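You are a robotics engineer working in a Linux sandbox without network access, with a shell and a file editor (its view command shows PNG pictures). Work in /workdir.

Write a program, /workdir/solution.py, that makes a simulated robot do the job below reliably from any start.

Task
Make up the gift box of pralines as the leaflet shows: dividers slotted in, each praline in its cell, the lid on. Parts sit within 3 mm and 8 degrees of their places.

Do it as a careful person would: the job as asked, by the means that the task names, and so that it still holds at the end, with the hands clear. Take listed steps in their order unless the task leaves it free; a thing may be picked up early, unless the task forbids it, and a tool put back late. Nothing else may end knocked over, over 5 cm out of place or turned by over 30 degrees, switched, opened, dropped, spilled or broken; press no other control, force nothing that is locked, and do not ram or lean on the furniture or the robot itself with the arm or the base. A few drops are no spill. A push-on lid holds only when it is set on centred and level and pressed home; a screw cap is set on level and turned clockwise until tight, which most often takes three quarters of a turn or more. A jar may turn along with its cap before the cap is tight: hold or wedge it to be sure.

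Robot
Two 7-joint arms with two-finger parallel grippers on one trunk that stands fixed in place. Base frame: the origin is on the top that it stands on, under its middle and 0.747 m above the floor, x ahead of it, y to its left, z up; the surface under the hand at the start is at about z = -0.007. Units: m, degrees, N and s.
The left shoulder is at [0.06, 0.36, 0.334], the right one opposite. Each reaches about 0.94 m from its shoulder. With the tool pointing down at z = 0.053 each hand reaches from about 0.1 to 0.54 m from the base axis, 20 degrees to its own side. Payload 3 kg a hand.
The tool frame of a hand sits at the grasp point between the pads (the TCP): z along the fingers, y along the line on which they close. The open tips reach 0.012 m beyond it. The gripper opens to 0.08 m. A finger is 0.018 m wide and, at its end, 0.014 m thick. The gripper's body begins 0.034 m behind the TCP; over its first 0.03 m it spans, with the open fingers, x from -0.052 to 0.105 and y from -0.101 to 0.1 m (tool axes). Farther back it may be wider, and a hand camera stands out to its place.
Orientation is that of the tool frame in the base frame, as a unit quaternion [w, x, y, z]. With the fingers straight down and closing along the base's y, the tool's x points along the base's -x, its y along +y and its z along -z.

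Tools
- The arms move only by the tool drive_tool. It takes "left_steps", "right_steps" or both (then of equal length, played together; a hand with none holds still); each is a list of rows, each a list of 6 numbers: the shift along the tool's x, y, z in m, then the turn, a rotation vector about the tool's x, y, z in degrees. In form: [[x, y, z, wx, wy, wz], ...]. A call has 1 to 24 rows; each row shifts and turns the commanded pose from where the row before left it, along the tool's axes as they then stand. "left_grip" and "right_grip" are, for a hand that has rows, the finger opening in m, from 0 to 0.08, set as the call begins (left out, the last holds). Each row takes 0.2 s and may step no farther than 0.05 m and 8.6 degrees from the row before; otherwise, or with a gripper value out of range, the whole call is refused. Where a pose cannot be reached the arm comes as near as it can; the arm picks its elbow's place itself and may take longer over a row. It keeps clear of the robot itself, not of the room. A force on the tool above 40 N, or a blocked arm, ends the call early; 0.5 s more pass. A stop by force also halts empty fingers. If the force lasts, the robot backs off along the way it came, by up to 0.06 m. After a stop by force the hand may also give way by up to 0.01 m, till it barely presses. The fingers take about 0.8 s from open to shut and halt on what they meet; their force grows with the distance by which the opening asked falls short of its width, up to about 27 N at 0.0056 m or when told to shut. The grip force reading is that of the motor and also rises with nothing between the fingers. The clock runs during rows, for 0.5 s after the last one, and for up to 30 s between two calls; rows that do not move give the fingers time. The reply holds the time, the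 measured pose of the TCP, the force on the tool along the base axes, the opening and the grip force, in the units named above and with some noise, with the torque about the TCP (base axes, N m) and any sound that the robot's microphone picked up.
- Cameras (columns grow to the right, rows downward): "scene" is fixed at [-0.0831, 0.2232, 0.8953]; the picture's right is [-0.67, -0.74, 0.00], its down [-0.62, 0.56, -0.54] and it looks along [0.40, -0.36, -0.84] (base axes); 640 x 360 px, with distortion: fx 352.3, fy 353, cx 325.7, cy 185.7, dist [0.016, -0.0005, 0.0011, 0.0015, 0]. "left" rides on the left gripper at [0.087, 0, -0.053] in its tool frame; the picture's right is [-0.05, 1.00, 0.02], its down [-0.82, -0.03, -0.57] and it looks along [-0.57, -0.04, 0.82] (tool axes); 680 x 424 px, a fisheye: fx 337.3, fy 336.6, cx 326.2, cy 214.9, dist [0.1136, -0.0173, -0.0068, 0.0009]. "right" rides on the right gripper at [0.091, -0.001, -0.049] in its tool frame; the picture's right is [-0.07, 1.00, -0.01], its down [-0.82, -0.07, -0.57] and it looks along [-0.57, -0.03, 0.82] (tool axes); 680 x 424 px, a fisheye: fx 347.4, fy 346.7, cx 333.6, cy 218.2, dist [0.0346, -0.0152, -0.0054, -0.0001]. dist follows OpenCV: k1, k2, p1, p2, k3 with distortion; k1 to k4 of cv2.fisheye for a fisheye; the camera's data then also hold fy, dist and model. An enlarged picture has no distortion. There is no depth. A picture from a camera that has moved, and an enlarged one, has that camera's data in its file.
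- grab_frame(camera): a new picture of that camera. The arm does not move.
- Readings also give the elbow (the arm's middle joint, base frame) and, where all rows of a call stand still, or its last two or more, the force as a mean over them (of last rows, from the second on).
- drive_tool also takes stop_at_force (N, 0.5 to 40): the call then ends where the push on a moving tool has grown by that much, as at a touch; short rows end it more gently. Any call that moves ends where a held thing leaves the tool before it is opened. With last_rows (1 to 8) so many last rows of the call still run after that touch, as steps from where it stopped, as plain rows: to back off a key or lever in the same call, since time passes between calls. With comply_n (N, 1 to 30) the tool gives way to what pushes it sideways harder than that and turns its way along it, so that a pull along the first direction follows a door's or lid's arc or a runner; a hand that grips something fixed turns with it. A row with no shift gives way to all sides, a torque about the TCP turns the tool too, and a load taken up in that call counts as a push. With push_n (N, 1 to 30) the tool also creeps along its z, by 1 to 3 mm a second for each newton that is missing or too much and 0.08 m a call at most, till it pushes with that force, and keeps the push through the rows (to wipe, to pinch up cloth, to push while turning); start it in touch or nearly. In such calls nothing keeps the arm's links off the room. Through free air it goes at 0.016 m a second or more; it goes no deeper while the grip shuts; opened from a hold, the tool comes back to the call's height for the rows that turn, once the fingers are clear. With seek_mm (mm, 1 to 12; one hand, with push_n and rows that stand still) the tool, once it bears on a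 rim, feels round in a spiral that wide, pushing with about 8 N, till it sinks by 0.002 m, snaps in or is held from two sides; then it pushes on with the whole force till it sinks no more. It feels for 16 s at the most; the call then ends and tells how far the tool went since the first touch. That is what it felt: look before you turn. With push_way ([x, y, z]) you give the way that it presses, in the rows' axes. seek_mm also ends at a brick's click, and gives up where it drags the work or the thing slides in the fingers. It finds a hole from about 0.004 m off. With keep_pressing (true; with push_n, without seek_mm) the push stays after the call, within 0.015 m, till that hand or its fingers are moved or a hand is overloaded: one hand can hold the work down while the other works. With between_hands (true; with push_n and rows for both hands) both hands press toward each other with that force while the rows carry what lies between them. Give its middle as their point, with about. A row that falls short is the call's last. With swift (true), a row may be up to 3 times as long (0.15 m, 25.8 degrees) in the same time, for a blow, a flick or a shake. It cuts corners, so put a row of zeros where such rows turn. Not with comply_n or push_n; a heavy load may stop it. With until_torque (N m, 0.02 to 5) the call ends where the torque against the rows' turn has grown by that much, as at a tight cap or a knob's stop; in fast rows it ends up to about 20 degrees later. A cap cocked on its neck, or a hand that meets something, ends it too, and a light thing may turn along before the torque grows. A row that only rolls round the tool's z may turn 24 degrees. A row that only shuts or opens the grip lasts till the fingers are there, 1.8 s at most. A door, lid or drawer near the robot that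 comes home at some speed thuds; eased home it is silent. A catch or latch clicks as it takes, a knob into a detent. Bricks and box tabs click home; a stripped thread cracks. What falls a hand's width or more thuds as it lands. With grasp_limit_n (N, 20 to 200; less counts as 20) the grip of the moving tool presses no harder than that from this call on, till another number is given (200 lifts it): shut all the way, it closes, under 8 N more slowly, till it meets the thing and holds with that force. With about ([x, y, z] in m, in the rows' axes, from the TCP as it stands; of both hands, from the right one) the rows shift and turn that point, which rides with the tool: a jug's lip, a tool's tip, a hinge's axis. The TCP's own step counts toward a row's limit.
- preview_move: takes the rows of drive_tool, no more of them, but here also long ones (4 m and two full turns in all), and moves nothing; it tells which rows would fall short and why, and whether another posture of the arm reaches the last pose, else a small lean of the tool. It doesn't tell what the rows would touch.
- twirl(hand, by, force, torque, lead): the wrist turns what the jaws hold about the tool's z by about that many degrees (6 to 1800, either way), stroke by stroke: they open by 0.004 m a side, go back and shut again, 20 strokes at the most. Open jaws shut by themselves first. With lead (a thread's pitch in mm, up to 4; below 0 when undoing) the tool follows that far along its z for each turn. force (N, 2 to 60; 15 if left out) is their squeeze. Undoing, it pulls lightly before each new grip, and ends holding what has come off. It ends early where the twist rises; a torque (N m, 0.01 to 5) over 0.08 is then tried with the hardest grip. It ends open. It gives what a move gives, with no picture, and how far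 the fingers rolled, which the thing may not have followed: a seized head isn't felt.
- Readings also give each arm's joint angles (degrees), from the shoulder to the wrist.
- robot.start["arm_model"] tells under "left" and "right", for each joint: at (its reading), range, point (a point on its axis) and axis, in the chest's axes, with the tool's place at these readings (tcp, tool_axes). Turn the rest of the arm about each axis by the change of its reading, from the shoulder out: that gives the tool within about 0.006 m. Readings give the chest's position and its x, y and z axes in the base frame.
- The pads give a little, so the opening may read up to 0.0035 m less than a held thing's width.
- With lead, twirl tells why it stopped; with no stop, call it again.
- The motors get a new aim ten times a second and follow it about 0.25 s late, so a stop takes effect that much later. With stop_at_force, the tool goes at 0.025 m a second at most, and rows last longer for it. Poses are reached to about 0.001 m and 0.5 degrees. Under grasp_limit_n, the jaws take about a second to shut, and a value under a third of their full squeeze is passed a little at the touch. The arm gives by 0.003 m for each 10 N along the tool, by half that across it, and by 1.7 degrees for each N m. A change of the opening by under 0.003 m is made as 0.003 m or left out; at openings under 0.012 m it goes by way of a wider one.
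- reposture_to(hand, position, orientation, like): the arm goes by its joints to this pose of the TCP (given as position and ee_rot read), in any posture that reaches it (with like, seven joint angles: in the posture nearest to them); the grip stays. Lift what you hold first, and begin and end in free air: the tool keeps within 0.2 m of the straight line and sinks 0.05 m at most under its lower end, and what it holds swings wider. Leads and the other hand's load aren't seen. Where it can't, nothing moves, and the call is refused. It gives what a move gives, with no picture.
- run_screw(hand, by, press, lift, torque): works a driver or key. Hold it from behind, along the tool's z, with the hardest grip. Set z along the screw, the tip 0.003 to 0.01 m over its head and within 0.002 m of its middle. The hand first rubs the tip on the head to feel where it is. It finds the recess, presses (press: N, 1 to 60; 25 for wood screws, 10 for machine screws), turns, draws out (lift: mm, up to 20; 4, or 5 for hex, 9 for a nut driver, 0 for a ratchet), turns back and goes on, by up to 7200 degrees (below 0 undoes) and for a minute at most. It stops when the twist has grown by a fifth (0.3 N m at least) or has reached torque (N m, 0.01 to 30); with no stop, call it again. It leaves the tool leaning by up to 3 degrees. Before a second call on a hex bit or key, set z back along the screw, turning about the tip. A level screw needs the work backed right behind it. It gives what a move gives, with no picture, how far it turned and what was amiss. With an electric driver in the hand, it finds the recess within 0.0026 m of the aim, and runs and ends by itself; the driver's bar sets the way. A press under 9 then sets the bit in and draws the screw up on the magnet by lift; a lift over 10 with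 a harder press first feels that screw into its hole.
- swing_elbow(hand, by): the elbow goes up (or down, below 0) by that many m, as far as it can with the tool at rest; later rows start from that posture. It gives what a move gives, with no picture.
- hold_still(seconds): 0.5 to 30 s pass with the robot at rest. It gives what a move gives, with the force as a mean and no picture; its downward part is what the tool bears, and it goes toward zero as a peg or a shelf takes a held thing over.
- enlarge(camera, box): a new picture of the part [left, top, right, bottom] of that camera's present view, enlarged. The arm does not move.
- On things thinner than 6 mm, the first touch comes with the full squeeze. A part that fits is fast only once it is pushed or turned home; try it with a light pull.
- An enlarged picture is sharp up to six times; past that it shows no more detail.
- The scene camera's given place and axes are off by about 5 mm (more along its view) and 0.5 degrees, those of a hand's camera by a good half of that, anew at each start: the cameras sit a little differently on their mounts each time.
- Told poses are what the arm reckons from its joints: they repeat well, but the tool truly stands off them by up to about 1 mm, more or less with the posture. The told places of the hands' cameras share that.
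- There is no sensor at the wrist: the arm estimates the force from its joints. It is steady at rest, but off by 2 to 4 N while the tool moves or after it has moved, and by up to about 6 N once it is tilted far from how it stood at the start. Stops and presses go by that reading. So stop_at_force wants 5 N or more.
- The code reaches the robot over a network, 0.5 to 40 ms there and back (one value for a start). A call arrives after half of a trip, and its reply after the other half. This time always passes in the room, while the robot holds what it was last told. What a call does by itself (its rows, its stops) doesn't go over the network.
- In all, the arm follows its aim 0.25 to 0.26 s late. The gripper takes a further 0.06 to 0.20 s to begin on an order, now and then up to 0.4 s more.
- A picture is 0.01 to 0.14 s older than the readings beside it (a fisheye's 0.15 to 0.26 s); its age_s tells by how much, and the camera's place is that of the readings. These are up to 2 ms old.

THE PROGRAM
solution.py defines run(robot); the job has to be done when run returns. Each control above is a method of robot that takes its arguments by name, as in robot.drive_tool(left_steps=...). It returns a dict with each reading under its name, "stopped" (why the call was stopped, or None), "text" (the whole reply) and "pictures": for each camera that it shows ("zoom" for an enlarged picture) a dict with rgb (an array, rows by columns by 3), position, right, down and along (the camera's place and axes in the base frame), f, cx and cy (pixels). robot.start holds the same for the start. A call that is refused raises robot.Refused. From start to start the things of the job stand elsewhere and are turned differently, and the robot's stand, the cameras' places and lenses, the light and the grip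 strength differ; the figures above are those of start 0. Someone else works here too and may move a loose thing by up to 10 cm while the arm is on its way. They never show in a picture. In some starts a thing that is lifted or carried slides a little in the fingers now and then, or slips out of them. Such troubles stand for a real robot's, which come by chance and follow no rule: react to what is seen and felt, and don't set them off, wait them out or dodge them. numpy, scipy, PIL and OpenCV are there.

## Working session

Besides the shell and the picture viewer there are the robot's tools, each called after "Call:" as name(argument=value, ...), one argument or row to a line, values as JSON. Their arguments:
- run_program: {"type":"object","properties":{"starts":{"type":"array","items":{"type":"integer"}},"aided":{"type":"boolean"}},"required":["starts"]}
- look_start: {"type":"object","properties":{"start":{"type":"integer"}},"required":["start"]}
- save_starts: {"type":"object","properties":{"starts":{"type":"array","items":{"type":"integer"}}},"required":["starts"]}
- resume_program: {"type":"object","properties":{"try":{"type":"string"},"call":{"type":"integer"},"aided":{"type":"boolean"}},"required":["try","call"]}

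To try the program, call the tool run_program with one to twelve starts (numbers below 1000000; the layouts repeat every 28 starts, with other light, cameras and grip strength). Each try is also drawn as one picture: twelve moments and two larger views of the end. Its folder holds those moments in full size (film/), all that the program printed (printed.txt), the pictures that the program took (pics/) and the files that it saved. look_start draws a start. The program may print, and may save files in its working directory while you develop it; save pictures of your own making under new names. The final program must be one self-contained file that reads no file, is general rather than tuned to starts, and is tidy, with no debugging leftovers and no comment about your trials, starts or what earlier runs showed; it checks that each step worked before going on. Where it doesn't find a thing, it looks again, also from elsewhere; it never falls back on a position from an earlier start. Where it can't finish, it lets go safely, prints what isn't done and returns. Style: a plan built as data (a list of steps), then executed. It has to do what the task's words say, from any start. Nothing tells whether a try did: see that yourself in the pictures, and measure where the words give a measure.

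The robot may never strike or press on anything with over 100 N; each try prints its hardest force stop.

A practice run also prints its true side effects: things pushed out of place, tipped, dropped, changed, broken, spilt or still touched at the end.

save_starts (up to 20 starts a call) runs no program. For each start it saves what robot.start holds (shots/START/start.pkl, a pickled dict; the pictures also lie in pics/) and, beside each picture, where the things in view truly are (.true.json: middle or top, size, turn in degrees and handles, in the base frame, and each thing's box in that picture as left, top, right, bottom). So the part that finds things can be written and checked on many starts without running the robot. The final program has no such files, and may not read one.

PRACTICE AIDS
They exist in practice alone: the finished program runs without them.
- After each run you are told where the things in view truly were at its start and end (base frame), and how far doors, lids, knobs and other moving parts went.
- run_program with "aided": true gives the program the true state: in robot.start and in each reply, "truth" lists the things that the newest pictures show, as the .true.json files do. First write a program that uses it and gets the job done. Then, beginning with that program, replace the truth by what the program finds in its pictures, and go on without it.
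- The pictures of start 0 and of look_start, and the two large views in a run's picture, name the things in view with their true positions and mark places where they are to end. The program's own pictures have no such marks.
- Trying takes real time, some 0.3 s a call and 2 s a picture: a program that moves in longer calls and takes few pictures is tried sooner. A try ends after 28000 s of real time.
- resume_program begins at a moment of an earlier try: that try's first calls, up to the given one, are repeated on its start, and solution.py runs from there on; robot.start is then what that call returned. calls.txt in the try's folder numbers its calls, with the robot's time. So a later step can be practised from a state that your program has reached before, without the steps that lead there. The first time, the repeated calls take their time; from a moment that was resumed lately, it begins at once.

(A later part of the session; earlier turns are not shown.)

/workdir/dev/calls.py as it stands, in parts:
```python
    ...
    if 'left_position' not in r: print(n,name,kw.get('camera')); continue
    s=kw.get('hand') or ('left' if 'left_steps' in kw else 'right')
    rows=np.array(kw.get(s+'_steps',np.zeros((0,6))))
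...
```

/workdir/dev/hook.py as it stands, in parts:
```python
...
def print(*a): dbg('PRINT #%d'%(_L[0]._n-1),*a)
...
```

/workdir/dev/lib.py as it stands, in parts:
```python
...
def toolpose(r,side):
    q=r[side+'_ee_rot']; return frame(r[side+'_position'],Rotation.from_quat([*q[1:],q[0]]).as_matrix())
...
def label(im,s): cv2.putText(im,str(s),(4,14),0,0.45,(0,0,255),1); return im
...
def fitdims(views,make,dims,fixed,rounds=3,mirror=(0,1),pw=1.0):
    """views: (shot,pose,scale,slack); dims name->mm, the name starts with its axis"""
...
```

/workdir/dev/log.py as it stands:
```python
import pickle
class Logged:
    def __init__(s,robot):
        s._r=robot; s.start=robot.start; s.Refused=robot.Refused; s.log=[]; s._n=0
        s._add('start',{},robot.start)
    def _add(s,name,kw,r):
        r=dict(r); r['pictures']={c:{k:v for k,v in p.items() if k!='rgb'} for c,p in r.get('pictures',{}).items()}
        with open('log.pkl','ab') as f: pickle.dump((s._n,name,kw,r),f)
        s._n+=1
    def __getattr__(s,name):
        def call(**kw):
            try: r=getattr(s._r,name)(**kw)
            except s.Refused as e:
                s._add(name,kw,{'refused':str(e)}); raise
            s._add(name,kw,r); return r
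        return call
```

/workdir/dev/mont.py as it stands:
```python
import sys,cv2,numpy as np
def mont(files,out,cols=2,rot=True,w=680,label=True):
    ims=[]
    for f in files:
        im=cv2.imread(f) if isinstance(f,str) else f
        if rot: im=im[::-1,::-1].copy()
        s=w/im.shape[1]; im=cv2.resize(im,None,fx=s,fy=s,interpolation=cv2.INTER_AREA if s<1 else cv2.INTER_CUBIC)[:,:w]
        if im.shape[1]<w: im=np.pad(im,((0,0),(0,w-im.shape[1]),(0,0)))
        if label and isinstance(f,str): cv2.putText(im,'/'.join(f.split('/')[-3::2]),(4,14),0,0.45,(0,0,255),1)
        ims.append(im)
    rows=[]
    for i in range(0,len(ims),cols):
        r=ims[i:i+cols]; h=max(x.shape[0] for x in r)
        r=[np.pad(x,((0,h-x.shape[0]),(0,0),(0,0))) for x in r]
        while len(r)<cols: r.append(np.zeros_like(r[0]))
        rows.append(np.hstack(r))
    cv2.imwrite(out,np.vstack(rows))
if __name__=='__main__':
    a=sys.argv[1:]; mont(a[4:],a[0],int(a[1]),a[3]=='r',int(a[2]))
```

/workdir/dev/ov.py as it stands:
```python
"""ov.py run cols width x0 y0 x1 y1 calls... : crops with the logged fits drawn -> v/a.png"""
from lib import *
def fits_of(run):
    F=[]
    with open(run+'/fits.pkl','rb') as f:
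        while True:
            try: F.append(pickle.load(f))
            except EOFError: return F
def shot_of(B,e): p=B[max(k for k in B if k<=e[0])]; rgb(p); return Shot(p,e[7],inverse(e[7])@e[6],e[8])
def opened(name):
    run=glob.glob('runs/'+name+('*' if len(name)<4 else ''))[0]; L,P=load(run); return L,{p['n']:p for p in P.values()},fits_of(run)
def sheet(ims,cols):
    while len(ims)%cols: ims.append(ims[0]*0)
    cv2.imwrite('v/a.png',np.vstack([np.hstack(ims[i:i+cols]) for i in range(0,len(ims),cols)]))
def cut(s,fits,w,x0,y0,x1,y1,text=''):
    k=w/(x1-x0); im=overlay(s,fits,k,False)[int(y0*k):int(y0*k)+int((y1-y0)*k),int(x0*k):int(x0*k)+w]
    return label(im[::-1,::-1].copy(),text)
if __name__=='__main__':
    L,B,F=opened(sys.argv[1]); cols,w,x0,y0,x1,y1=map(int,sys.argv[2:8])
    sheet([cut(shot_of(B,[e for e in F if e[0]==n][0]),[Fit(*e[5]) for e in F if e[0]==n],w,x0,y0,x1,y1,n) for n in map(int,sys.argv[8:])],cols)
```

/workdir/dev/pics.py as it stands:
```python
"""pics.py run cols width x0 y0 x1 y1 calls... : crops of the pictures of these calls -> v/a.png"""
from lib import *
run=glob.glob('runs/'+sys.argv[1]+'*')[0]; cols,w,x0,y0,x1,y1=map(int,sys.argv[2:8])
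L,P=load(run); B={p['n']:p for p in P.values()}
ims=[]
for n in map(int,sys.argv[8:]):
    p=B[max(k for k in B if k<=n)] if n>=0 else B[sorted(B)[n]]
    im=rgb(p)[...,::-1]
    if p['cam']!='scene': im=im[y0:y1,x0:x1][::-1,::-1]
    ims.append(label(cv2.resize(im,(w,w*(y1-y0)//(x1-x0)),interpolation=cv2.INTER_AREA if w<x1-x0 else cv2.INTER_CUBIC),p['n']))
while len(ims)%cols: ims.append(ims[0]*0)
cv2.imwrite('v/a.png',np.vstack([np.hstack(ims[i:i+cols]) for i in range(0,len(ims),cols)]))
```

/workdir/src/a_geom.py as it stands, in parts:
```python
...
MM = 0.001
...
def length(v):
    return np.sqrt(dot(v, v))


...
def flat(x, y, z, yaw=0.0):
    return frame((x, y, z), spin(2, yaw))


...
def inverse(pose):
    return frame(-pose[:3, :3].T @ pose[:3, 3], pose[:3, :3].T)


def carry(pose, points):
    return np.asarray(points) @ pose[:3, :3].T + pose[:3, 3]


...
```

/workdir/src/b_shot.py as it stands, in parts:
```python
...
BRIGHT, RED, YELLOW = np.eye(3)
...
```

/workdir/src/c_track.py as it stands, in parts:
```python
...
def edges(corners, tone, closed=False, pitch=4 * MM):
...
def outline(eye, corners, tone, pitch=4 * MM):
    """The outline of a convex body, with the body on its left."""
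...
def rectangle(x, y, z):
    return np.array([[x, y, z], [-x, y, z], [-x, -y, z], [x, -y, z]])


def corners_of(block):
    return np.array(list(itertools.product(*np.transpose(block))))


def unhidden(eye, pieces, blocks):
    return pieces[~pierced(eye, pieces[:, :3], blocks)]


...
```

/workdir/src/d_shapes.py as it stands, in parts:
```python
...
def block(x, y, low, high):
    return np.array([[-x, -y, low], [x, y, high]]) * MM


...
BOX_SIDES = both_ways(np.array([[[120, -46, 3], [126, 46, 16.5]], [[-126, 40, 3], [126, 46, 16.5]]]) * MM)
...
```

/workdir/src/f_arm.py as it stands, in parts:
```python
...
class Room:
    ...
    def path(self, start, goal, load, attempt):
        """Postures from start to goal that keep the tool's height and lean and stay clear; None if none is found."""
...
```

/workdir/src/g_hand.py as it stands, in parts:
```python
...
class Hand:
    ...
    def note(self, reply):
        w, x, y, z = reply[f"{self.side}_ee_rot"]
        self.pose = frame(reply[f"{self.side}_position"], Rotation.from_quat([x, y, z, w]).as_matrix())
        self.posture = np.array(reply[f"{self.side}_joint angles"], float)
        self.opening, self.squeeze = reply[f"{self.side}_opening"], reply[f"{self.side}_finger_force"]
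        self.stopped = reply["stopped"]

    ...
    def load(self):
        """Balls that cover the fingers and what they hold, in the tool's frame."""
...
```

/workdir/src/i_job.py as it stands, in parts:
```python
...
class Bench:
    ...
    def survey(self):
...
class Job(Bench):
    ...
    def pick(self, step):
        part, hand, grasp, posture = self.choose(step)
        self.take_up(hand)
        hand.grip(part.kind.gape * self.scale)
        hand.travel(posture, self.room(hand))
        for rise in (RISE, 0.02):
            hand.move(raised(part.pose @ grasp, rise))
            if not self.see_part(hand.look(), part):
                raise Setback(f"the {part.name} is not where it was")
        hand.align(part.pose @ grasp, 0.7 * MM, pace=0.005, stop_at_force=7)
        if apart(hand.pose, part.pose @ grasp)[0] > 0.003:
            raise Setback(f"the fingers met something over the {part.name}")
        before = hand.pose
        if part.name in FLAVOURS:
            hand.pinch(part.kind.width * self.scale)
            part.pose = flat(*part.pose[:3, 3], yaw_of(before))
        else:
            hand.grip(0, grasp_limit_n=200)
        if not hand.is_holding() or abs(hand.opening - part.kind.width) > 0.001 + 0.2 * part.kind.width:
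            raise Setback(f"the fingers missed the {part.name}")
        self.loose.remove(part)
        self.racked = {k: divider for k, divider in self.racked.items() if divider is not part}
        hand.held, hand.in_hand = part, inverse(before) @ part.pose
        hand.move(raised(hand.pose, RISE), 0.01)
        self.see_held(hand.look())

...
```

View /workdir/v/a.png

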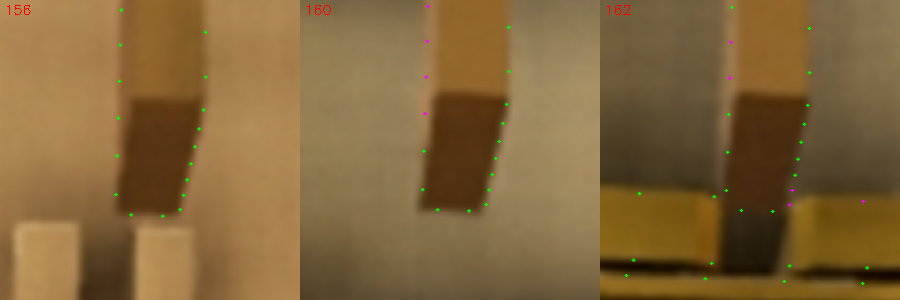

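```bash
cd /workdir; cat > dev/rel.py <<'EOF'
"""rel.py run : at each stop_at_force descent with a shut grip: true pose of the held thing in the box frame"""
from lib import *
def rel(L):
    for n,name,kw,r in L:
        s='left' if 'left_steps' in kw else 'right'
        if 'stop_at_force' in kw and r.get(s+'_finger_force',0)>1.5 and 'truth' in r:
            T=toolpose(r,s); B=[t for t in r['truth'] if t['name'].endswith('box')]
            if not B: continue
            b=flat(*B[0]['centre'],B[0]['yaw']); t=max([t for t in r['truth'] if length(np.subtract(t['centre'],T[:3,3]))<.07 and t is not B[0]] or B,key=lambda t:t['centre'][2])
            yield n,s[0],t['name'][:5],(carry(inverse(b),t['centre'])*1e3).round().astype(int),t['yaw']-B[0]['yaw'],t['tilt'],'box',np.round(np.array(B[0]['centre'])*1e3).astype(int),B[0]['yaw'],B[0]['tilt'],'tcp',(T[:3,3]*1e3).round(1)
if __name__=='__main__':
    for e in rel(load(glob.glob('runs/'+sys.argv[1]+'*')[0])[0]): print(*e)
EOF
python dev/rel.py 017 | sed 's/  */ /g' | head -c 1500; python dev/pics.py 017 1 520 220 110 460 424 256
```

```text
80 l long [-1 1 2] 0.0 2 box [298 109 3] 172.0 0 tcp [318.8 103.9 14.7]
110 l short [-83 -1 15] 1.0 2 box [298 109 3] 172.0 0 tcp [376.6 77.7 27. ]
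139 l short [-82 -1 3] 0.0 3 box [298 110 3] 172.0 0 tcp [375.5 79.4 15.1]
168 l short [-41 -3 15] 1.0 2 box [298 110 3] 172.0 0 tcp [336.1 86.1 26.3]
199 l short [-41 -2 16] 0.0 4 box [298 110 3] 173.0 0 tcp [336. 85.5 26.8]
227 l short [-42 -3 14] 0.0 5 box [298 110 3] 173.0 0 tcp [336.4 86.8 25.3]
255 l short [-41 -3 12] 0.0 6 box [299 110 3] 173.0 0 tcp [337.1 87.2 23. ]
```

View /workdir/v/a.png

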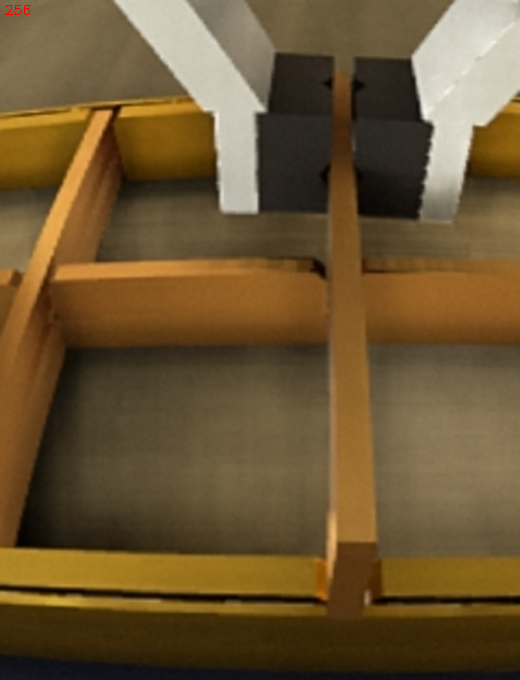

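```bash
cd /workdir; cat > dev/fit_box2.py <<'EOF'
from ov import *
views=[]
for run in sys.argv[1:]:
    L,B,F=opened(run)
    views+=[(shot_of(B,e),e[5][0],e[3],[.002,.002,.002,.5,.5,1,0]) for e in F if e[1]=='see_box' and e[0]<216]
def make(d):
    W=block(d['xw'],d['yw'],d['zf'],d['zw']); Fl=block(d['xf'],d['yf'],0,d['zf'])
    def sh(eye):
        lip=edges(rectangle(d['xl'],d['yl'],d['zl'])*MM,-YELLOW,True)
        return np.vstack([outline(eye,corners_of(W),YELLOW),unhidden(eye,outline(eye,corners_of(Fl),-YELLOW),[W]),lip[np.cross(lip[:,3:6],eye-lip[:,:3])[:,2]<0],
          unhidden(eye,edges(rectangle(d['xb'],d['yb'],d['zb'])*MM,-YELLOW,True),BOX_SIDES),edges(rectangle(d['xs'],d['ys'],d['zs'])*MM,-BRIGHT,True),edges(rectangle(d['xt'],d['yt'],d['zt'])*MM,BRIGHT,True)])
    return sh
d=dict(xw=126.65,yw=46.65,zw=17.2,xf=130.8,yf=50.8,zf=3.8,xl=119.8,yl=39.7,zl=15.9,xb=119.81,yb=39.85,zb=4.5,xs=124.8,ys=44.8,zs=17.4,xt=123.95,yt=43.95,zt=17.41)
print(len(views)); d,fits=fitdims(views,make,d,['xw'],2,pw=4)
P=np.array([np.r_[f.pose[:3,3]*1e3,np.degrees(v[0].tool[:3,:2].T@f.pose[:3,2])] for f,v in zip(fits,views)]); print(P.mean(0),P.std(0))
# true sizes
S={}
for i in range(28):
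    T,_=survey(i); b=[t for t in T if t['name'].endswith('box')][0]['size']
    for t in T:
        if t['name'][:5] in ('long ','short','blue ','divid'): S.setdefault(t['name'],{})[i]=np.r_[sorted(t['size'][:2])[::-1],t['size'][2]]/max(b)*261.6
for k,v in S.items(): print(k,np.mean(list(v.values()),0).round(2))
EOF
python dev/fit_box2.py 011 013 014 017 | head -c 1500 | grep -v "^ [01]\.[0-9]" | sed 's/score.*//'
```

```text
54
yw=46.56(0.02) zw=16.36(0.14) xf=130.57(0.10) yf=50.71(0.02) zf=3.41(0.14) xl=119.80(0.50) yl=40.02(0.05) zl=16.80(0.19) xb=119.63(0.03) yb=39.74(0.03) zb=4.22(0.14) xs=124.52(0.03) ys=44.62(0.02) zs=17.24(0.13) xt=123.67(0.03) yt=43.67(0.02) zt=16.83(0.13) 
[298.0693 108.7032  -5.6661   1.3095   1.0883] [0.7532 0.8795 0.3662 3.675  0.6552]
long praline box [261.6  101.85  17.23]
long gold divider [246.14   2.97  13.3 ]
short gold divider [86.53  2.97 13.3 ]
```

```bash
cd /workdir; cat > dev/probe_play.py <<'EOF'
def run(robot):
    robot=Logged(robot)
    def go(x=0,y=0,z=0,n=3,**k): return robot.drive_tool(left_steps=[[x*MM/n,y*MM/n,z*MM/n,0,0,0]]*n+[[0]*6],**k)
    def pic(): robot.grab_frame(camera='left')
    go(z=-6); pic()
    for x,y in ((4,0),(-8,0),(4,0),(0,3),(0,-6),(0,3)): go(x,y); pic()
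EOF
cat src/*.py dev/log.py dev/probe_play.py > solution.py
```

```text
(no output)
```

Call:
resume_program(
  try="017_start27",
  call=139,
  aided=true,
)

```text
start 27: the program ran to its end; ended at 157 s after 14 calls; force stops 0; side effects: pb short2 is still touched; picture: runs/019_start27/film.png
truly, at the start (base frame, m): long praline box middle [0.298, 0.109, 0.003], turned 172.0 degrees; long gold divider middle [0.452, 0.363, 0.009], turned -90.0 degrees; short gold divider middle [0.379, 0.441, 0.009], turned -90.0 degrees; short gold divider middle [0.379, 0.402, 0.009], turned -90.0 degrees; short gold divider middle [0.379, 0.363, 0.009], turned -90.0 degrees; short gold divider middle [0.379, 0.324, 0.009], turned -90.0 degrees; short gold divider middle [0.379, 0.285, 0.009], turned -90.0 degrees; dark praline middle [0.242, -0.269, 0.012], turned -172.0 degrees; white praline middle [0.361, -0.167, 0.012], turned -74.0 degrees; cherry praline middle [0.238, -0.183, 0.012], turned 15.0 degrees; pistachio praline middle [0.355, -0.347, 0.012], turned 176.0 degrees; milk praline middle [0.242, -0.223, 0.012], turned -3.0 degrees; orange praline middle [0.323, -0.24, 0.012], turned -156.0 degrees; dark praline middle [0.305, -0.17, 0.012], turned -146.0 degrees; white praline middle [0.338, -0.297, 0.012], turned 90.0 degrees; cherry praline middle [0.229, -0.342, 0.012], turned 23.0 degrees
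truly, at the end (base frame, m): long praline box middle [0.297, 0.11, 0.003], turned 172.0 degrees; long gold divider middle [0.297, 0.11, 0.005], turned 172.0 degrees; short gold divider middle [0.379, 0.441, 0.009], turned -90.0 degrees; short gold divider middle [0.379, 0.402, 0.009], turned -90.0 degrees; short gold divider middle [0.378, 0.099, 0.012], turned 172.0 degrees; short gold divider middle [0.379, 0.324, 0.009], turned -90.0 degrees; short gold divider middle [0.379, 0.285, 0.009], turned -90.0 degrees; dark praline middle [0.242, -0.269, 0.012], turned -172.0 degrees; white praline middle [0.361, -0.167, 0.012], turned -74.0 degrees; cherry praline middle [0.238, -0.183, 0.012], turned 15.0 degrees; pistachio praline middle [0.355, -0.347, 0.012], turned 176.0 degrees; milk praline middle [0.242, -0.223, 0.012], turned -3.0 degrees; orange praline middle [0.323, -0.24, 0.012], turned -156.0 degrees; dark praline middle [0.305, -0.17, 0.012], turned -146.0 degrees; white praline middle [0.338, -0.297, 0.012], turned 90.0 degrees; cherry praline middle [0.229, -0.342, 0.012], turned 23.0 degrees
```

```bash
cd /workdir; cat > /tmp/x.py <<'EOF'
import sys; sys.path.insert(0,'dev')
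from ov import *
L,P=load(glob.glob('runs/019*')[0]); ims=[]
for n,name,kw,r in L:
    if name=='drive_tool': print(n,np.round(np.array(r['left_position'])*1e3,1),[(np.round(np.array(t['centre'][:2])*1e3).astype(int).tolist(),t['tilt']) for t in r['truth'] if 'box' in t['name'][-3:] or 'short' in t['name'] and t['centre'][1]<.2])
P=[P[k] for k in sorted(P)]
for k in (1,2,4,5):
    im=rgb(P[k])[...,::-1]; ims.append(label(cv2.resize(np.vstack([im[95:165,275:335],im[255:290,285:345]])[::-1,::-1],None,fx=4,fy=4,interpolation=cv2.INTER_CUBIC),k))
sheet(ims,4)
EOF
python /tmp/x.py | head -c 1500
```

```text
1 [375.6  79.3  20.8] [([298, 110], 0), ([379, 100], 3)]
3 [376.1  83.   21.1] [([298, 112], 0), ([379, 103], 3)]
5 [374.3  75.4  20.8] [([297, 108], 0), ([378, 96], 3)]
7 [375.   78.5  20.5] [([298, 109], 0), ([379, 99], 3)]
9 [377.6  78.9  20.7] [([299, 110], 0), ([381, 99], 3)]
11 [372.   79.   20.9] [([295, 110], 0), ([376, 99], 3)]
13 [374.8  79.1  20.7] [([297, 110], 0), ([378, 99], 3)]
```

View /workdir/v/a.png

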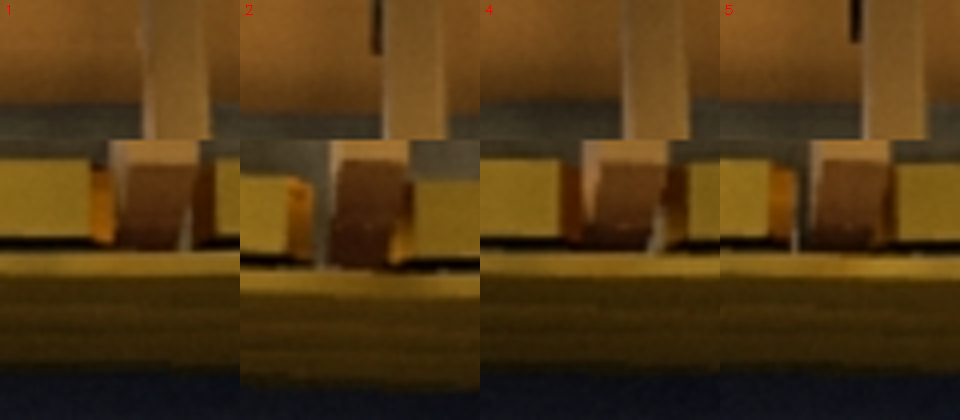

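```bash
cd /workdir; ls; wc -l src/*.py
```

```text
dev
mk.sh
pics
runs
shots
solution.py
src
start0
v
   90 src/a_geom.py
   75 src/b_shot.py
  141 src/c_track.py
  101 src/d_shapes.py
   68 src/e_find.py
  181 src/f_arm.py
  123 src/g_hand.py
   29 src/h_plan.py
  336 src/i_job.py
 1144 total
```

```bash
cd /workdir; cat src/a_geom.py src/b_shot.py src/c_track.py src/d_shapes.py
```

```text
"""Make up the gift box of pralines: dividers slotted in, pralines in their cells, the lid on."""
import itertools
from collections import namedtuple

import cv2
import numpy as np
from scipy.linalg import block_diag
from scipy.optimize import least_squares, linear_sum_assignment
from scipy.spatial.transform import Rotation

MM = 0.001


# ---------------------------------------------------------------- poses (4 x 4 matrices)

def dot(a, b):
    return np.einsum("...i,...i->...", a, b)


def length(v):
    return np.sqrt(dot(v, v))


def unit(v):
    return v / np.maximum(length(v), 1e-12)[..., None]


def spin(axis, degrees):
    a = np.radians(np.asarray(degrees, float))
    i, j = (axis + 1) % 3, (axis + 2) % 3
    m = np.zeros(a.shape + (3, 3))
    m[..., axis, axis] = 1
    m[..., i, i] = m[..., j, j] = np.cos(a)
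    m[..., j, i] = np.sin(a)
    m[..., i, j] = -np.sin(a)
    return m


def frame(place=(0, 0, 0), axes=np.eye(3)):
    pose = np.eye(4)
    pose[:3, :3], pose[:3, 3] = axes, place
    return pose


def flat(x, y, z, yaw=0.0):
    return frame((x, y, z), spin(2, yaw))


def turned(axis, degrees):
    return frame(axes=spin(axis, degrees))


def nudge(step):
    """The pose of a shift (m) and a rotation vector (degrees)."""
    return frame(step[:3], cv2.Rodrigues(np.radians(np.asarray(step[3:6], float)))[0])


def step_of(pose):
    return np.r_[pose[:3, 3], Rotation.from_matrix(pose[:3, :3]).as_rotvec(degrees=True)]


def inverse(pose):
    return frame(-pose[:3, :3].T @ pose[:3, 3], pose[:3, :3].T)


def carry(pose, points):
    return np.asarray(points) @ pose[:3, :3].T + pose[:3, 3]


def raised(pose, height):
    return frame((0, 0, height)) @ pose


def yaw_of(pose):
    return np.degrees(np.arctan2(pose[1, 0], pose[0, 0]))


def tilt_of(pose):
    return np.degrees(np.arccos(np.clip(pose[2, 2], -1, 1)))


def apart(a, b):
    """Distance and angle between two poses."""
    step = step_of(inverse(a) @ b)
    return length(step[:3]), length(step[3:])


DOWN = turned(1, 180)


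# ---------------------------------------------------------------- pictures

TONES = np.array([[0.33, 1.0, 0.5], [0.5, -1.0, 0.5], [0.17, 0.0, -1.0]], np.float32)
BRIGHT, RED, YELLOW = np.eye(3)
ANY = np.zeros(3)


def pierced(eye, points, blocks):
    """Which of the sight lines from the eye to the points pass through a block [low, high]."""
    hit = np.zeros(points.shape[:-1], bool)
    sight = points - eye
    limit = 1 - 0.6 * MM / length(sight)
    pace = 1 / np.where(sight == 0, 1e-12, sight)
    for low, high in blocks:
        a, b = (low - eye) * pace, (high - eye) * pace
        enter, leave = np.minimum(a, b).max(-1), np.maximum(a, b).min(-1)
        hit |= (enter < leave) & (leave > 0) & (enter < limit)
    return hit


def gripper_blocks(opening):
    finger = np.array([[[-11, -1, -8], [11, 16, 14]], [[-11, 5, -20], [11, 30, -4]],
                       [[-13, 15, -36], [13, 48, -14]]]) * MM + [0, opening / 2, 0]
    return np.vstack([finger, finger * [1, -1, 1], np.array([[[-52, -101, -64], [34, 101, -32]]]) * MM])


def told_camera(picture):
    axes = np.column_stack([picture[k] for k in ("right", "down", "along")])
    return frame(picture["position"], Rotation.from_matrix(axes).as_matrix())


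class Shot:
    """A picture as log brightness, redness and yellowness, with its camera and what blocks its view."""

    def __init__(self, picture, tool, mount, opening):
        self.camera = tool @ mount
        self.eye, self.tool, self.opening = self.camera[:3, 3], tool, opening
        self.focal = np.array([picture["f"], picture.get("fy", picture["f"])])
        self.middle = np.array([picture["cx"], picture["cy"]])
        self.fisheye = picture.get("dist")
        self.smooth = cv2.GaussianBlur(np.asarray(picture["rgb"], np.float32), (0, 0), 0.6)
        self.tones = np.log(self.smooth + 25) @ TONES
        self.screens = [(tool, gripper_blocks(opening))]

    def pixels(self, points):
        local = carry(inverse(self.camera), points)
        if self.fisheye is None:
            return local[..., :2] / np.maximum(local[..., 2:], 1e-3) * self.focal + self.middle
        angle = np.minimum(np.arctan2(length(local[..., :2]), local[..., 2]), 1.5)
        bent = angle * np.polyval([*self.fisheye[::-1], 1], angle ** 2)
        return unit(local[..., :2]) * bent[..., None] * self.focal + self.middle

    def sample(self, pixels, image=None):
        image = self.tones if image is None else image
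        grid = pixels.astype(np.float32).reshape(len(pixels), -1, 2)
        values = cv2.remap(image, grid, None, cv2.INTER_CUBIC, borderMode=cv2.BORDER_REPLICATE)
        return values.reshape(pixels.shape[:-1] + image.shape[2:])

    def sees(self, points, screens=()):
        pixels = self.pixels(points)
        seen = ((pixels > 3) & (pixels < np.array(self.tones.shape[1::-1]) - 4)).all(-1)
        seen &= unit(points - self.eye) @ self.camera[:3, 2] > 0.55
        for pose, blocks in [*self.screens, *screens]:
            back = inverse(pose)
            seen[seen] = ~pierced(carry(back, self.eye), carry(back, points[seen]), blocks)
        return seen

    def plan(self, low, high, z, pitch):
        """The picture laid on a level plane: its points, their tones and which of them are seen."""
        x, y = np.meshgrid(np.arange(low[0], high[0], pitch), np.arange(low[1], high[1], pitch))
        points = np.stack([x, y, np.full_like(x, z)], -1)
        spread = 0.35 * pitch * self.focal[0] / max(self.eye[2] - z, 0.05)
        return points, self.sample(self.pixels(points), cv2.GaussianBlur(self.tones, (0, 0), spread)), self.sees(points)


# ---------------------------------------------------------------- fitting shapes to pictures
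# A shape is a function of the eye's place that gives short pieces of edge, one a row: the piece's
# middle, its run, and the tone that is greater on its left as the eye sees it.

Fit = namedtuple("Fit", "pose scale score share doubt marks")


def edges(corners, tone, closed=False, pitch=4 * MM):
    corners = np.asarray(corners, float)
    pieces = []
    for a, b in zip(corners, np.roll(corners, -1, 0) if closed else corners[1:]):
        count = max(1, round(length(b - a) / pitch))
        middles = a + np.outer((np.arange(count) + 0.5) / count, b - a)
        pieces.append(np.hstack([middles, np.tile(np.r_[(b - a) / count, tone], (count, 1))]))
    return np.vstack(pieces)


def outline(eye, corners, tone, pitch=4 * MM):
    """The outline of a convex body, with the body on its left."""
    along = unit(corners.mean(0) - eye)
    right = unit(np.cross(along, [0.31, 0.95, 0.02]))
    sight = corners - eye
    view = np.column_stack([sight @ right, sight @ np.cross(along, right)]) / np.maximum(sight @ along, MM)[:, None]
    order = cv2.convexHull(1000 * view.astype(np.float32), clockwise=True, returnPoints=False)[:, 0]
    return edges(corners[order], tone, True, pitch)


def rectangle(x, y, z):
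    return np.array([[x, y, z], [-x, y, z], [-x, -y, z], [x, -y, z]])


def corners_of(block):
    return np.array(list(itertools.product(*np.transpose(block))))


def unhidden(eye, pieces, blocks):
    return pieces[~pierced(eye, pieces[:, :3], blocks)]


def toned(steps, tones):
    """How far steps in tone go the expected way; where none is expected, any way counts."""
    return np.where(tones.any(-1), dot(steps, tones), 0.7 * length(steps))


def edge_profiles(shot, middles, runs, tones, reach):
    """Edge strength across each piece (0 but at its peaks) and the peaks' offsets, in pixels."""
    normals = unit(runs[:, ::-1] * [1, -1])
    across = np.arange(-reach - 2, reach + 3)
    grid = middles[:, None] + across[:, None] * normals[:, None]
    colour = sum(shot.sample(grid + k * runs[:, None], shot.smooth) for k in (-0.375, -0.125, 0.125, 0.375)) / 4
    slope = ((colour[:, 2:] - colour[:, :-2]) / (cv2.GaussianBlur(colour, (17, 1), 4)[:, 1:-1] + 25)) @ TONES
    step = toned(slope, tones[:, None])
    before, here, after = step[:, :-2], step[:, 1:-1], step[:, 2:]
    peak = (here > before) & (here >= after) & (here > 0)
    offsets = across[2:-2] + np.where(peak, 0.5 * (after - before) / np.maximum(2 * here - before - after, 1e-6), 0)
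    return normals, np.where(peak, here ** 2 / (here ** 2 + 0.05 ** 2), 0), offsets


def likeliest_move(shot, middles, runs, flow, tones):
    """A narrowing random search for the move, in standard deviations, that lays most pieces on edges."""
    dice = np.random.default_rng(0)
    some = dice.permutation(len(middles))[:200]
    middles, flow, tones = middles[some], flow[some], tones[some]
    normals = unit(runs[some, ::-1] * [1, -1]).astype(np.float32)
    span = np.sqrt(dot(flow, flow).sum(1).mean())
    best, spread = np.zeros((1, 7)), 1.3
    while spread * span > 1.5:
        width = max(0.8, 0.12 * spread * span)
        soft = cv2.GaussianBlur(shot.tones, (0, 0), 0.7 * width)
        moves = np.vstack([best, best[dice.integers(len(best), size=1200)] + spread * dice.normal(size=(1200, 7))])
        places = (middles + np.tensordot(moves, flow, (1, 1))).astype(np.float32)
        left, right = (cv2.remap(soft, places + np.float32(k) * normals, None, cv2.INTER_LINEAR, borderMode=cv2.BORDER_REPLICATE)
                       for k in (width, -width))
        step = toned(left - right, tones)
        merit = (step / (np.abs(step) + 0.15)).mean(1) - 0.001 * dot(moves, moves)
        best, spread = moves[np.argsort(-merit)[:25]], 0.62 * spread
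    return best[0]


def track(shot, shape, pose, scale, slack, screens=()):
    """Fit a shape near a pose; slack is the doubt in its shift (m), its turn (degrees) and its scale."""
    slack, move = np.asarray(slack, float), np.zeros(7)

    def placed(points, move):
        return carry(pose @ nudge(move * slack), points * scale * (1 + move[6] * slack[6]))

    for stage in range(3):
        pieces = shape(carry(inverse(pose @ nudge(move * slack)), shot.eye) / scale)
        seen = shot.sees(placed(pieces[:, :3], move), screens)
        pieces = pieces[seen]
        if len(pieces) < 8:
            return Fit(pose, scale, 0.0, 0.0, slack, None)
        points, tones = pieces[:, :3], pieces[:, 6:].astype(np.float32)
        middles = shot.pixels(placed(points, move))
        runs = 10 * (shot.pixels(placed(points + 0.1 * pieces[:, 3:6], move)) - middles)
        flow = 100 * np.stack([shot.pixels(placed(points, move + 0.01 * e)) - middles for e in np.eye(7)], 1)
        if stage == 0:
            move = likeliest_move(shot, middles, runs, flow, tones)
            continue
        normals, strength, offsets = edge_profiles(shot, middles, runs, tones, 10)
        rates, change = dot(flow, normals[:, None]), np.zeros(7)
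        for width in (3.0, 2.5, 2.0, 1.5, 1.2, 1.2)[stage - 1:]:
            support = strength * np.exp(-0.5 * ((offsets - (rates @ change)[:, None]) / width) ** 2)
            weights, found = support.max(1), offsets[np.arange(len(pieces)), support.argmax(1)]
            stiffness = rates.T @ (0.3 * weights[:, None] * rates) + np.eye(7)
            change = np.linalg.solve(stiffness, rates.T @ (0.3 * weights * found) - move)
        move = move + change
    return Fit(pose @ nudge(move * slack), scale * (1 + move[6] * slack[6]), weights.mean(), seen.mean(),
               slack * np.sqrt(np.diag(np.linalg.inv(stiffness))), (points, middles + found[:, None] * normals, normals, weights))


def search(shot, stencil, z, around, span, yaws=range(0, 180, 4)):
    """Likely level poses of a thing from its top view: stencil lists (x0, x1, y0, y1, yellowness) in mm."""
    pitch, half = 3 * MM, 56
    points, tones, seen = shot.plan(np.subtract(around[:2], span + half * pitch), np.add(around[:2], span + half * pitch), z, pitch)
    if seen.sum() < 500:
        return []
    seen = seen.astype(np.float32)
    image = (tones[..., 2] - np.median(tones[seen > 0, 2])) * seen
    y, x = np.mgrid[-3 * half:3 * half + 1, -3 * half:3 * half + 1]
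    drawn = np.zeros(x.shape + (2,), np.float32)
    for x0, x1, y0, y1, value in stencil:
        drawn[(x >= x0) & (x <= x1) & (y >= y0) & (y <= y1)] = value, 1
    drawn = cv2.GaussianBlur(drawn, (0, 0), 2.5)

    def summed(a, b):
        return cv2.matchTemplate(a, np.ascontiguousarray(b), cv2.TM_CCORR)

    found = []
    for yaw in yaws:
        copy = cv2.warpAffine(drawn, cv2.getRotationMatrix2D((3 * half, 3 * half), -yaw, 1), x.shape)[::3, ::3]
        pattern, area = copy[..., 0], copy[..., 1]
        count = np.maximum(summed(seen, area), 1)
        a, b = summed(image, area) / count, summed(seen, pattern) / count
        spread = np.abs(summed(image ** 2, area) / count - a * a) * np.abs(summed(seen, pattern ** 2) / count - b * b)
        likeness = (summed(image, pattern) / count - a * b) / np.sqrt(spread + 0.0005) * (count / area.sum()) ** 0.3
        _, merit, _, (column, row) = cv2.minMaxLoc(likeness)
        found.append((merit, *points[row + half, column + half, :2], yaw))
    return sorted(found, reverse=True)


# ---------------------------------------------------------------- the things, at their usual size
# A thing's frame lies under its middle, with x along its length. Their common scale is measured.

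def block(x, y, low, high):
    return np.array([[-x, -y, low], [x, y, high]]) * MM


def both_ways(blocks):
    return np.vstack([blocks, blocks * [-1, -1, 1]])


TIP = 12.4 * MM
RIM, FLOOR, CELL = 17.2 * MM, 3.6 * MM, 40 * MM
FLANGE, WALL = block(130.8, 50.8, 0, 3.8), block(126.65, 46.65, 3.8, 17.2)
BOX_SIDES = both_ways(np.array([[[120, -46, 3], [126, 46, 16.5]], [[-126, 40, 3], [126, 46, 16.5]]]) * MM)
BOX_STENCIL = [(-145, 145, -64, 64, 0), (-128, 128, -48, 48, 1), (-118, 118, -38, 38, 0.2)]
LONG, SHORT = block(123.3, 1.5, 0, 13.4), block(43.3, 1.5, 0, 13.4)
BOARD = block(118.5, 66, 0, 7.4)
RACK_SEATS = [flat(0, 54.6 * MM, 7.4 * MM)] + [flat(k * 38.1 * MM, -18.2 * MM, 7.4 * MM, 90) for k in range(-2, 3)]
RACK_STENCIL = [(-135, 135, -82, 82, 0), (-118, 118, -66, 66, 0.4)]
LID = block(130.5, 50.4, 0, 32.4)
KNOT, BOW = block(12, 6, 33.4, 51), block(11, 39, 33.4, 54.5)
LID_STENCIL = [(-150, 150, -70, 70, 1), (-132, 132, -52, 52, 0), (-11, 11, -52, 52, 1.2)]
TRAY_FLOOR = 4 * MM
PRALINE = block(13, 13, 0, 25.7)
LEAFLET_FACE = turned(0, 60)
LEAFLET = np.array([[-200, 0, -4], [200, 287, 0]]) * MM


def box_outline(eye):
    lip = edges(rectangle(119.8, 39.7, 15.9) * MM, -YELLOW, True)
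    return np.vstack([outline(eye, corners_of(WALL), YELLOW),
                      unhidden(eye, outline(eye, corners_of(FLANGE), -YELLOW), [WALL]),
                      lip[np.cross(lip[:, 3:6], eye - lip[:, :3])[:, 2] < 0],
                      unhidden(eye, edges(rectangle(119.8, 39.85, 4.5) * MM, -YELLOW, True), BOX_SIDES)])


def box_shape(eye):
    """From nearby the box also shows a dark seam between its wall and its liner."""
    return np.vstack([box_outline(eye), edges(rectangle(124.8, 44.8, 17.4) * MM, -BRIGHT, True),
                      edges(rectangle(123.95, 43.95, 17.4) * MM, BRIGHT, True)])


def divider_shape(body, seat=np.eye(4)):
    return lambda eye: outline(eye, carry(seat, corners_of(body)), YELLOW, 2 * MM)


def rack_shape(filled):
    dividers = [divider_shape(SHORT if k else LONG, RACK_SEATS[k]) for k in filled]
    return lambda eye: np.vstack([outline(eye, corners_of(BOARD), YELLOW), *(shape(eye)[::2] for shape in dividers)])


def rack_stencil(filled):
    bars = [np.sort(carry(RACK_SEATS[k], SHORT if k else LONG), 0) / MM for k in filled]
    return RACK_STENCIL + [(low[0] - 1, high[0] + 1, low[1] - 1, high[1] + 1, 1) for low, high in bars]


def lid_shape(eye):
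    side = np.sign(eye[1]) if abs(eye[1]) > 60 * MM else 0
    band = np.array([[10.8, -50.4, 1], [10.8, -50.4, 32.4], [10.8, -44, 32.4]]) * MM
    ribbon = np.vstack([edges(band * [x, y, 1], x * y * RED, pitch=2 * MM) for x in (1, -1) for y in (1, -1)])
    return np.vstack([unhidden(eye, outline(eye, corners_of(LID), -0.6 * (YELLOW + BRIGHT)), [BOW]),
                      unhidden(eye, ribbon, [LID, BOW])])


def rings(*sizes):
    a = np.radians(np.arange(0, 360, 12))
    return np.vstack([np.column_stack([r * np.cos(a), r * np.sin(a), np.full_like(a, z)]) for r, z in sizes]) * MM


# A flavour's tones against the white of the fingers, then those of its topping against the rest.
FLAVOURS = {"white": (0.04, 0.01, 0.07, -0.98, 0.11, 0.16), "dark": (-1.3, 0.15, 0.14, 1.13, -0.02, 0.31),
            "pistachio": (-0.32, -0.12, 0.46, -0.43, -0.08, 0.09), "cherry": (-1.22, 1.17, 0.49, 0, 0, 0),
            "orange": (-0.43, 0.44, 0.67, -0.77, 0.09, -0.03), "milk": (-0.8, 0.38, 0.36, 0.9, -0.36, -0.3)}
CUP, SWEET, TOPPING = rings((12, 0), (13.9, 9)), rings((12.45, 9), (12.45, 19.1), (7.8, 23)), rings((3.55, 25))


def praline_shape(topping=ANY):
    def shape(eye):
        pieces = [unhidden(eye, outline(eye, CUP, -BRIGHT), [block(9, 9, 10, 23)]), outline(eye, SWEET, ANY)]
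        return np.vstack(pieces + ([] if topping is None else [outline(eye, TOPPING, topping)[::2]]))
    return shape


def leaflet_shape(eye):
    drawings = [(-145, 180, -11), (-48, 180, -11), (48, 177, -11), (145, 178, -11), (-48, 54, -11), (48, 65, -11), (145, 60, 0)]
    return np.vstack([edges(carry(LEAFLET_FACE @ flat(0, 143.5 * MM, 0), rectangle(200, 143.5, 0) * MM), BRIGHT - YELLOW, True, 15 * MM),
                      *(edges(carry(LEAFLET_FACE @ flat(x * MM, y * MM, 0, yaw), rectangle(42, 17, 0) * MM), -BRIGHT, True, 12 * MM)
                        for x, y, yaw in drawings)])


def pads_shape(opening):
    lines = [([[8.85, 9.6, -5.67], [8.85, 9.6, 9.54], [8.85, 1, 9.54]], -BRIGHT),
             ([[8.85, 13.1, 9.54], [8.85, 10.1, 9.54]], BRIGHT),
             ([[8.85, 1, -5.67], [8.85, 7.5, -5.67]], ANY),
             ([[-8.85, 1, -5.67], [-8.85, 7.5, -5.67]], ANY),
             ([[-8.85, 8.74, -5.67], [8.85, 8.74, -5.67]], -BRIGHT)]
    pad = np.vstack([edges(np.array(line) * MM + [0, opening / 2, 0], tone, pitch=0.7 * MM) for line, tone in lines])
    return lambda eye: np.vstack([pad, pad * [1, -1, 1, -1, 1, -1, 1, 1, 1]])
```

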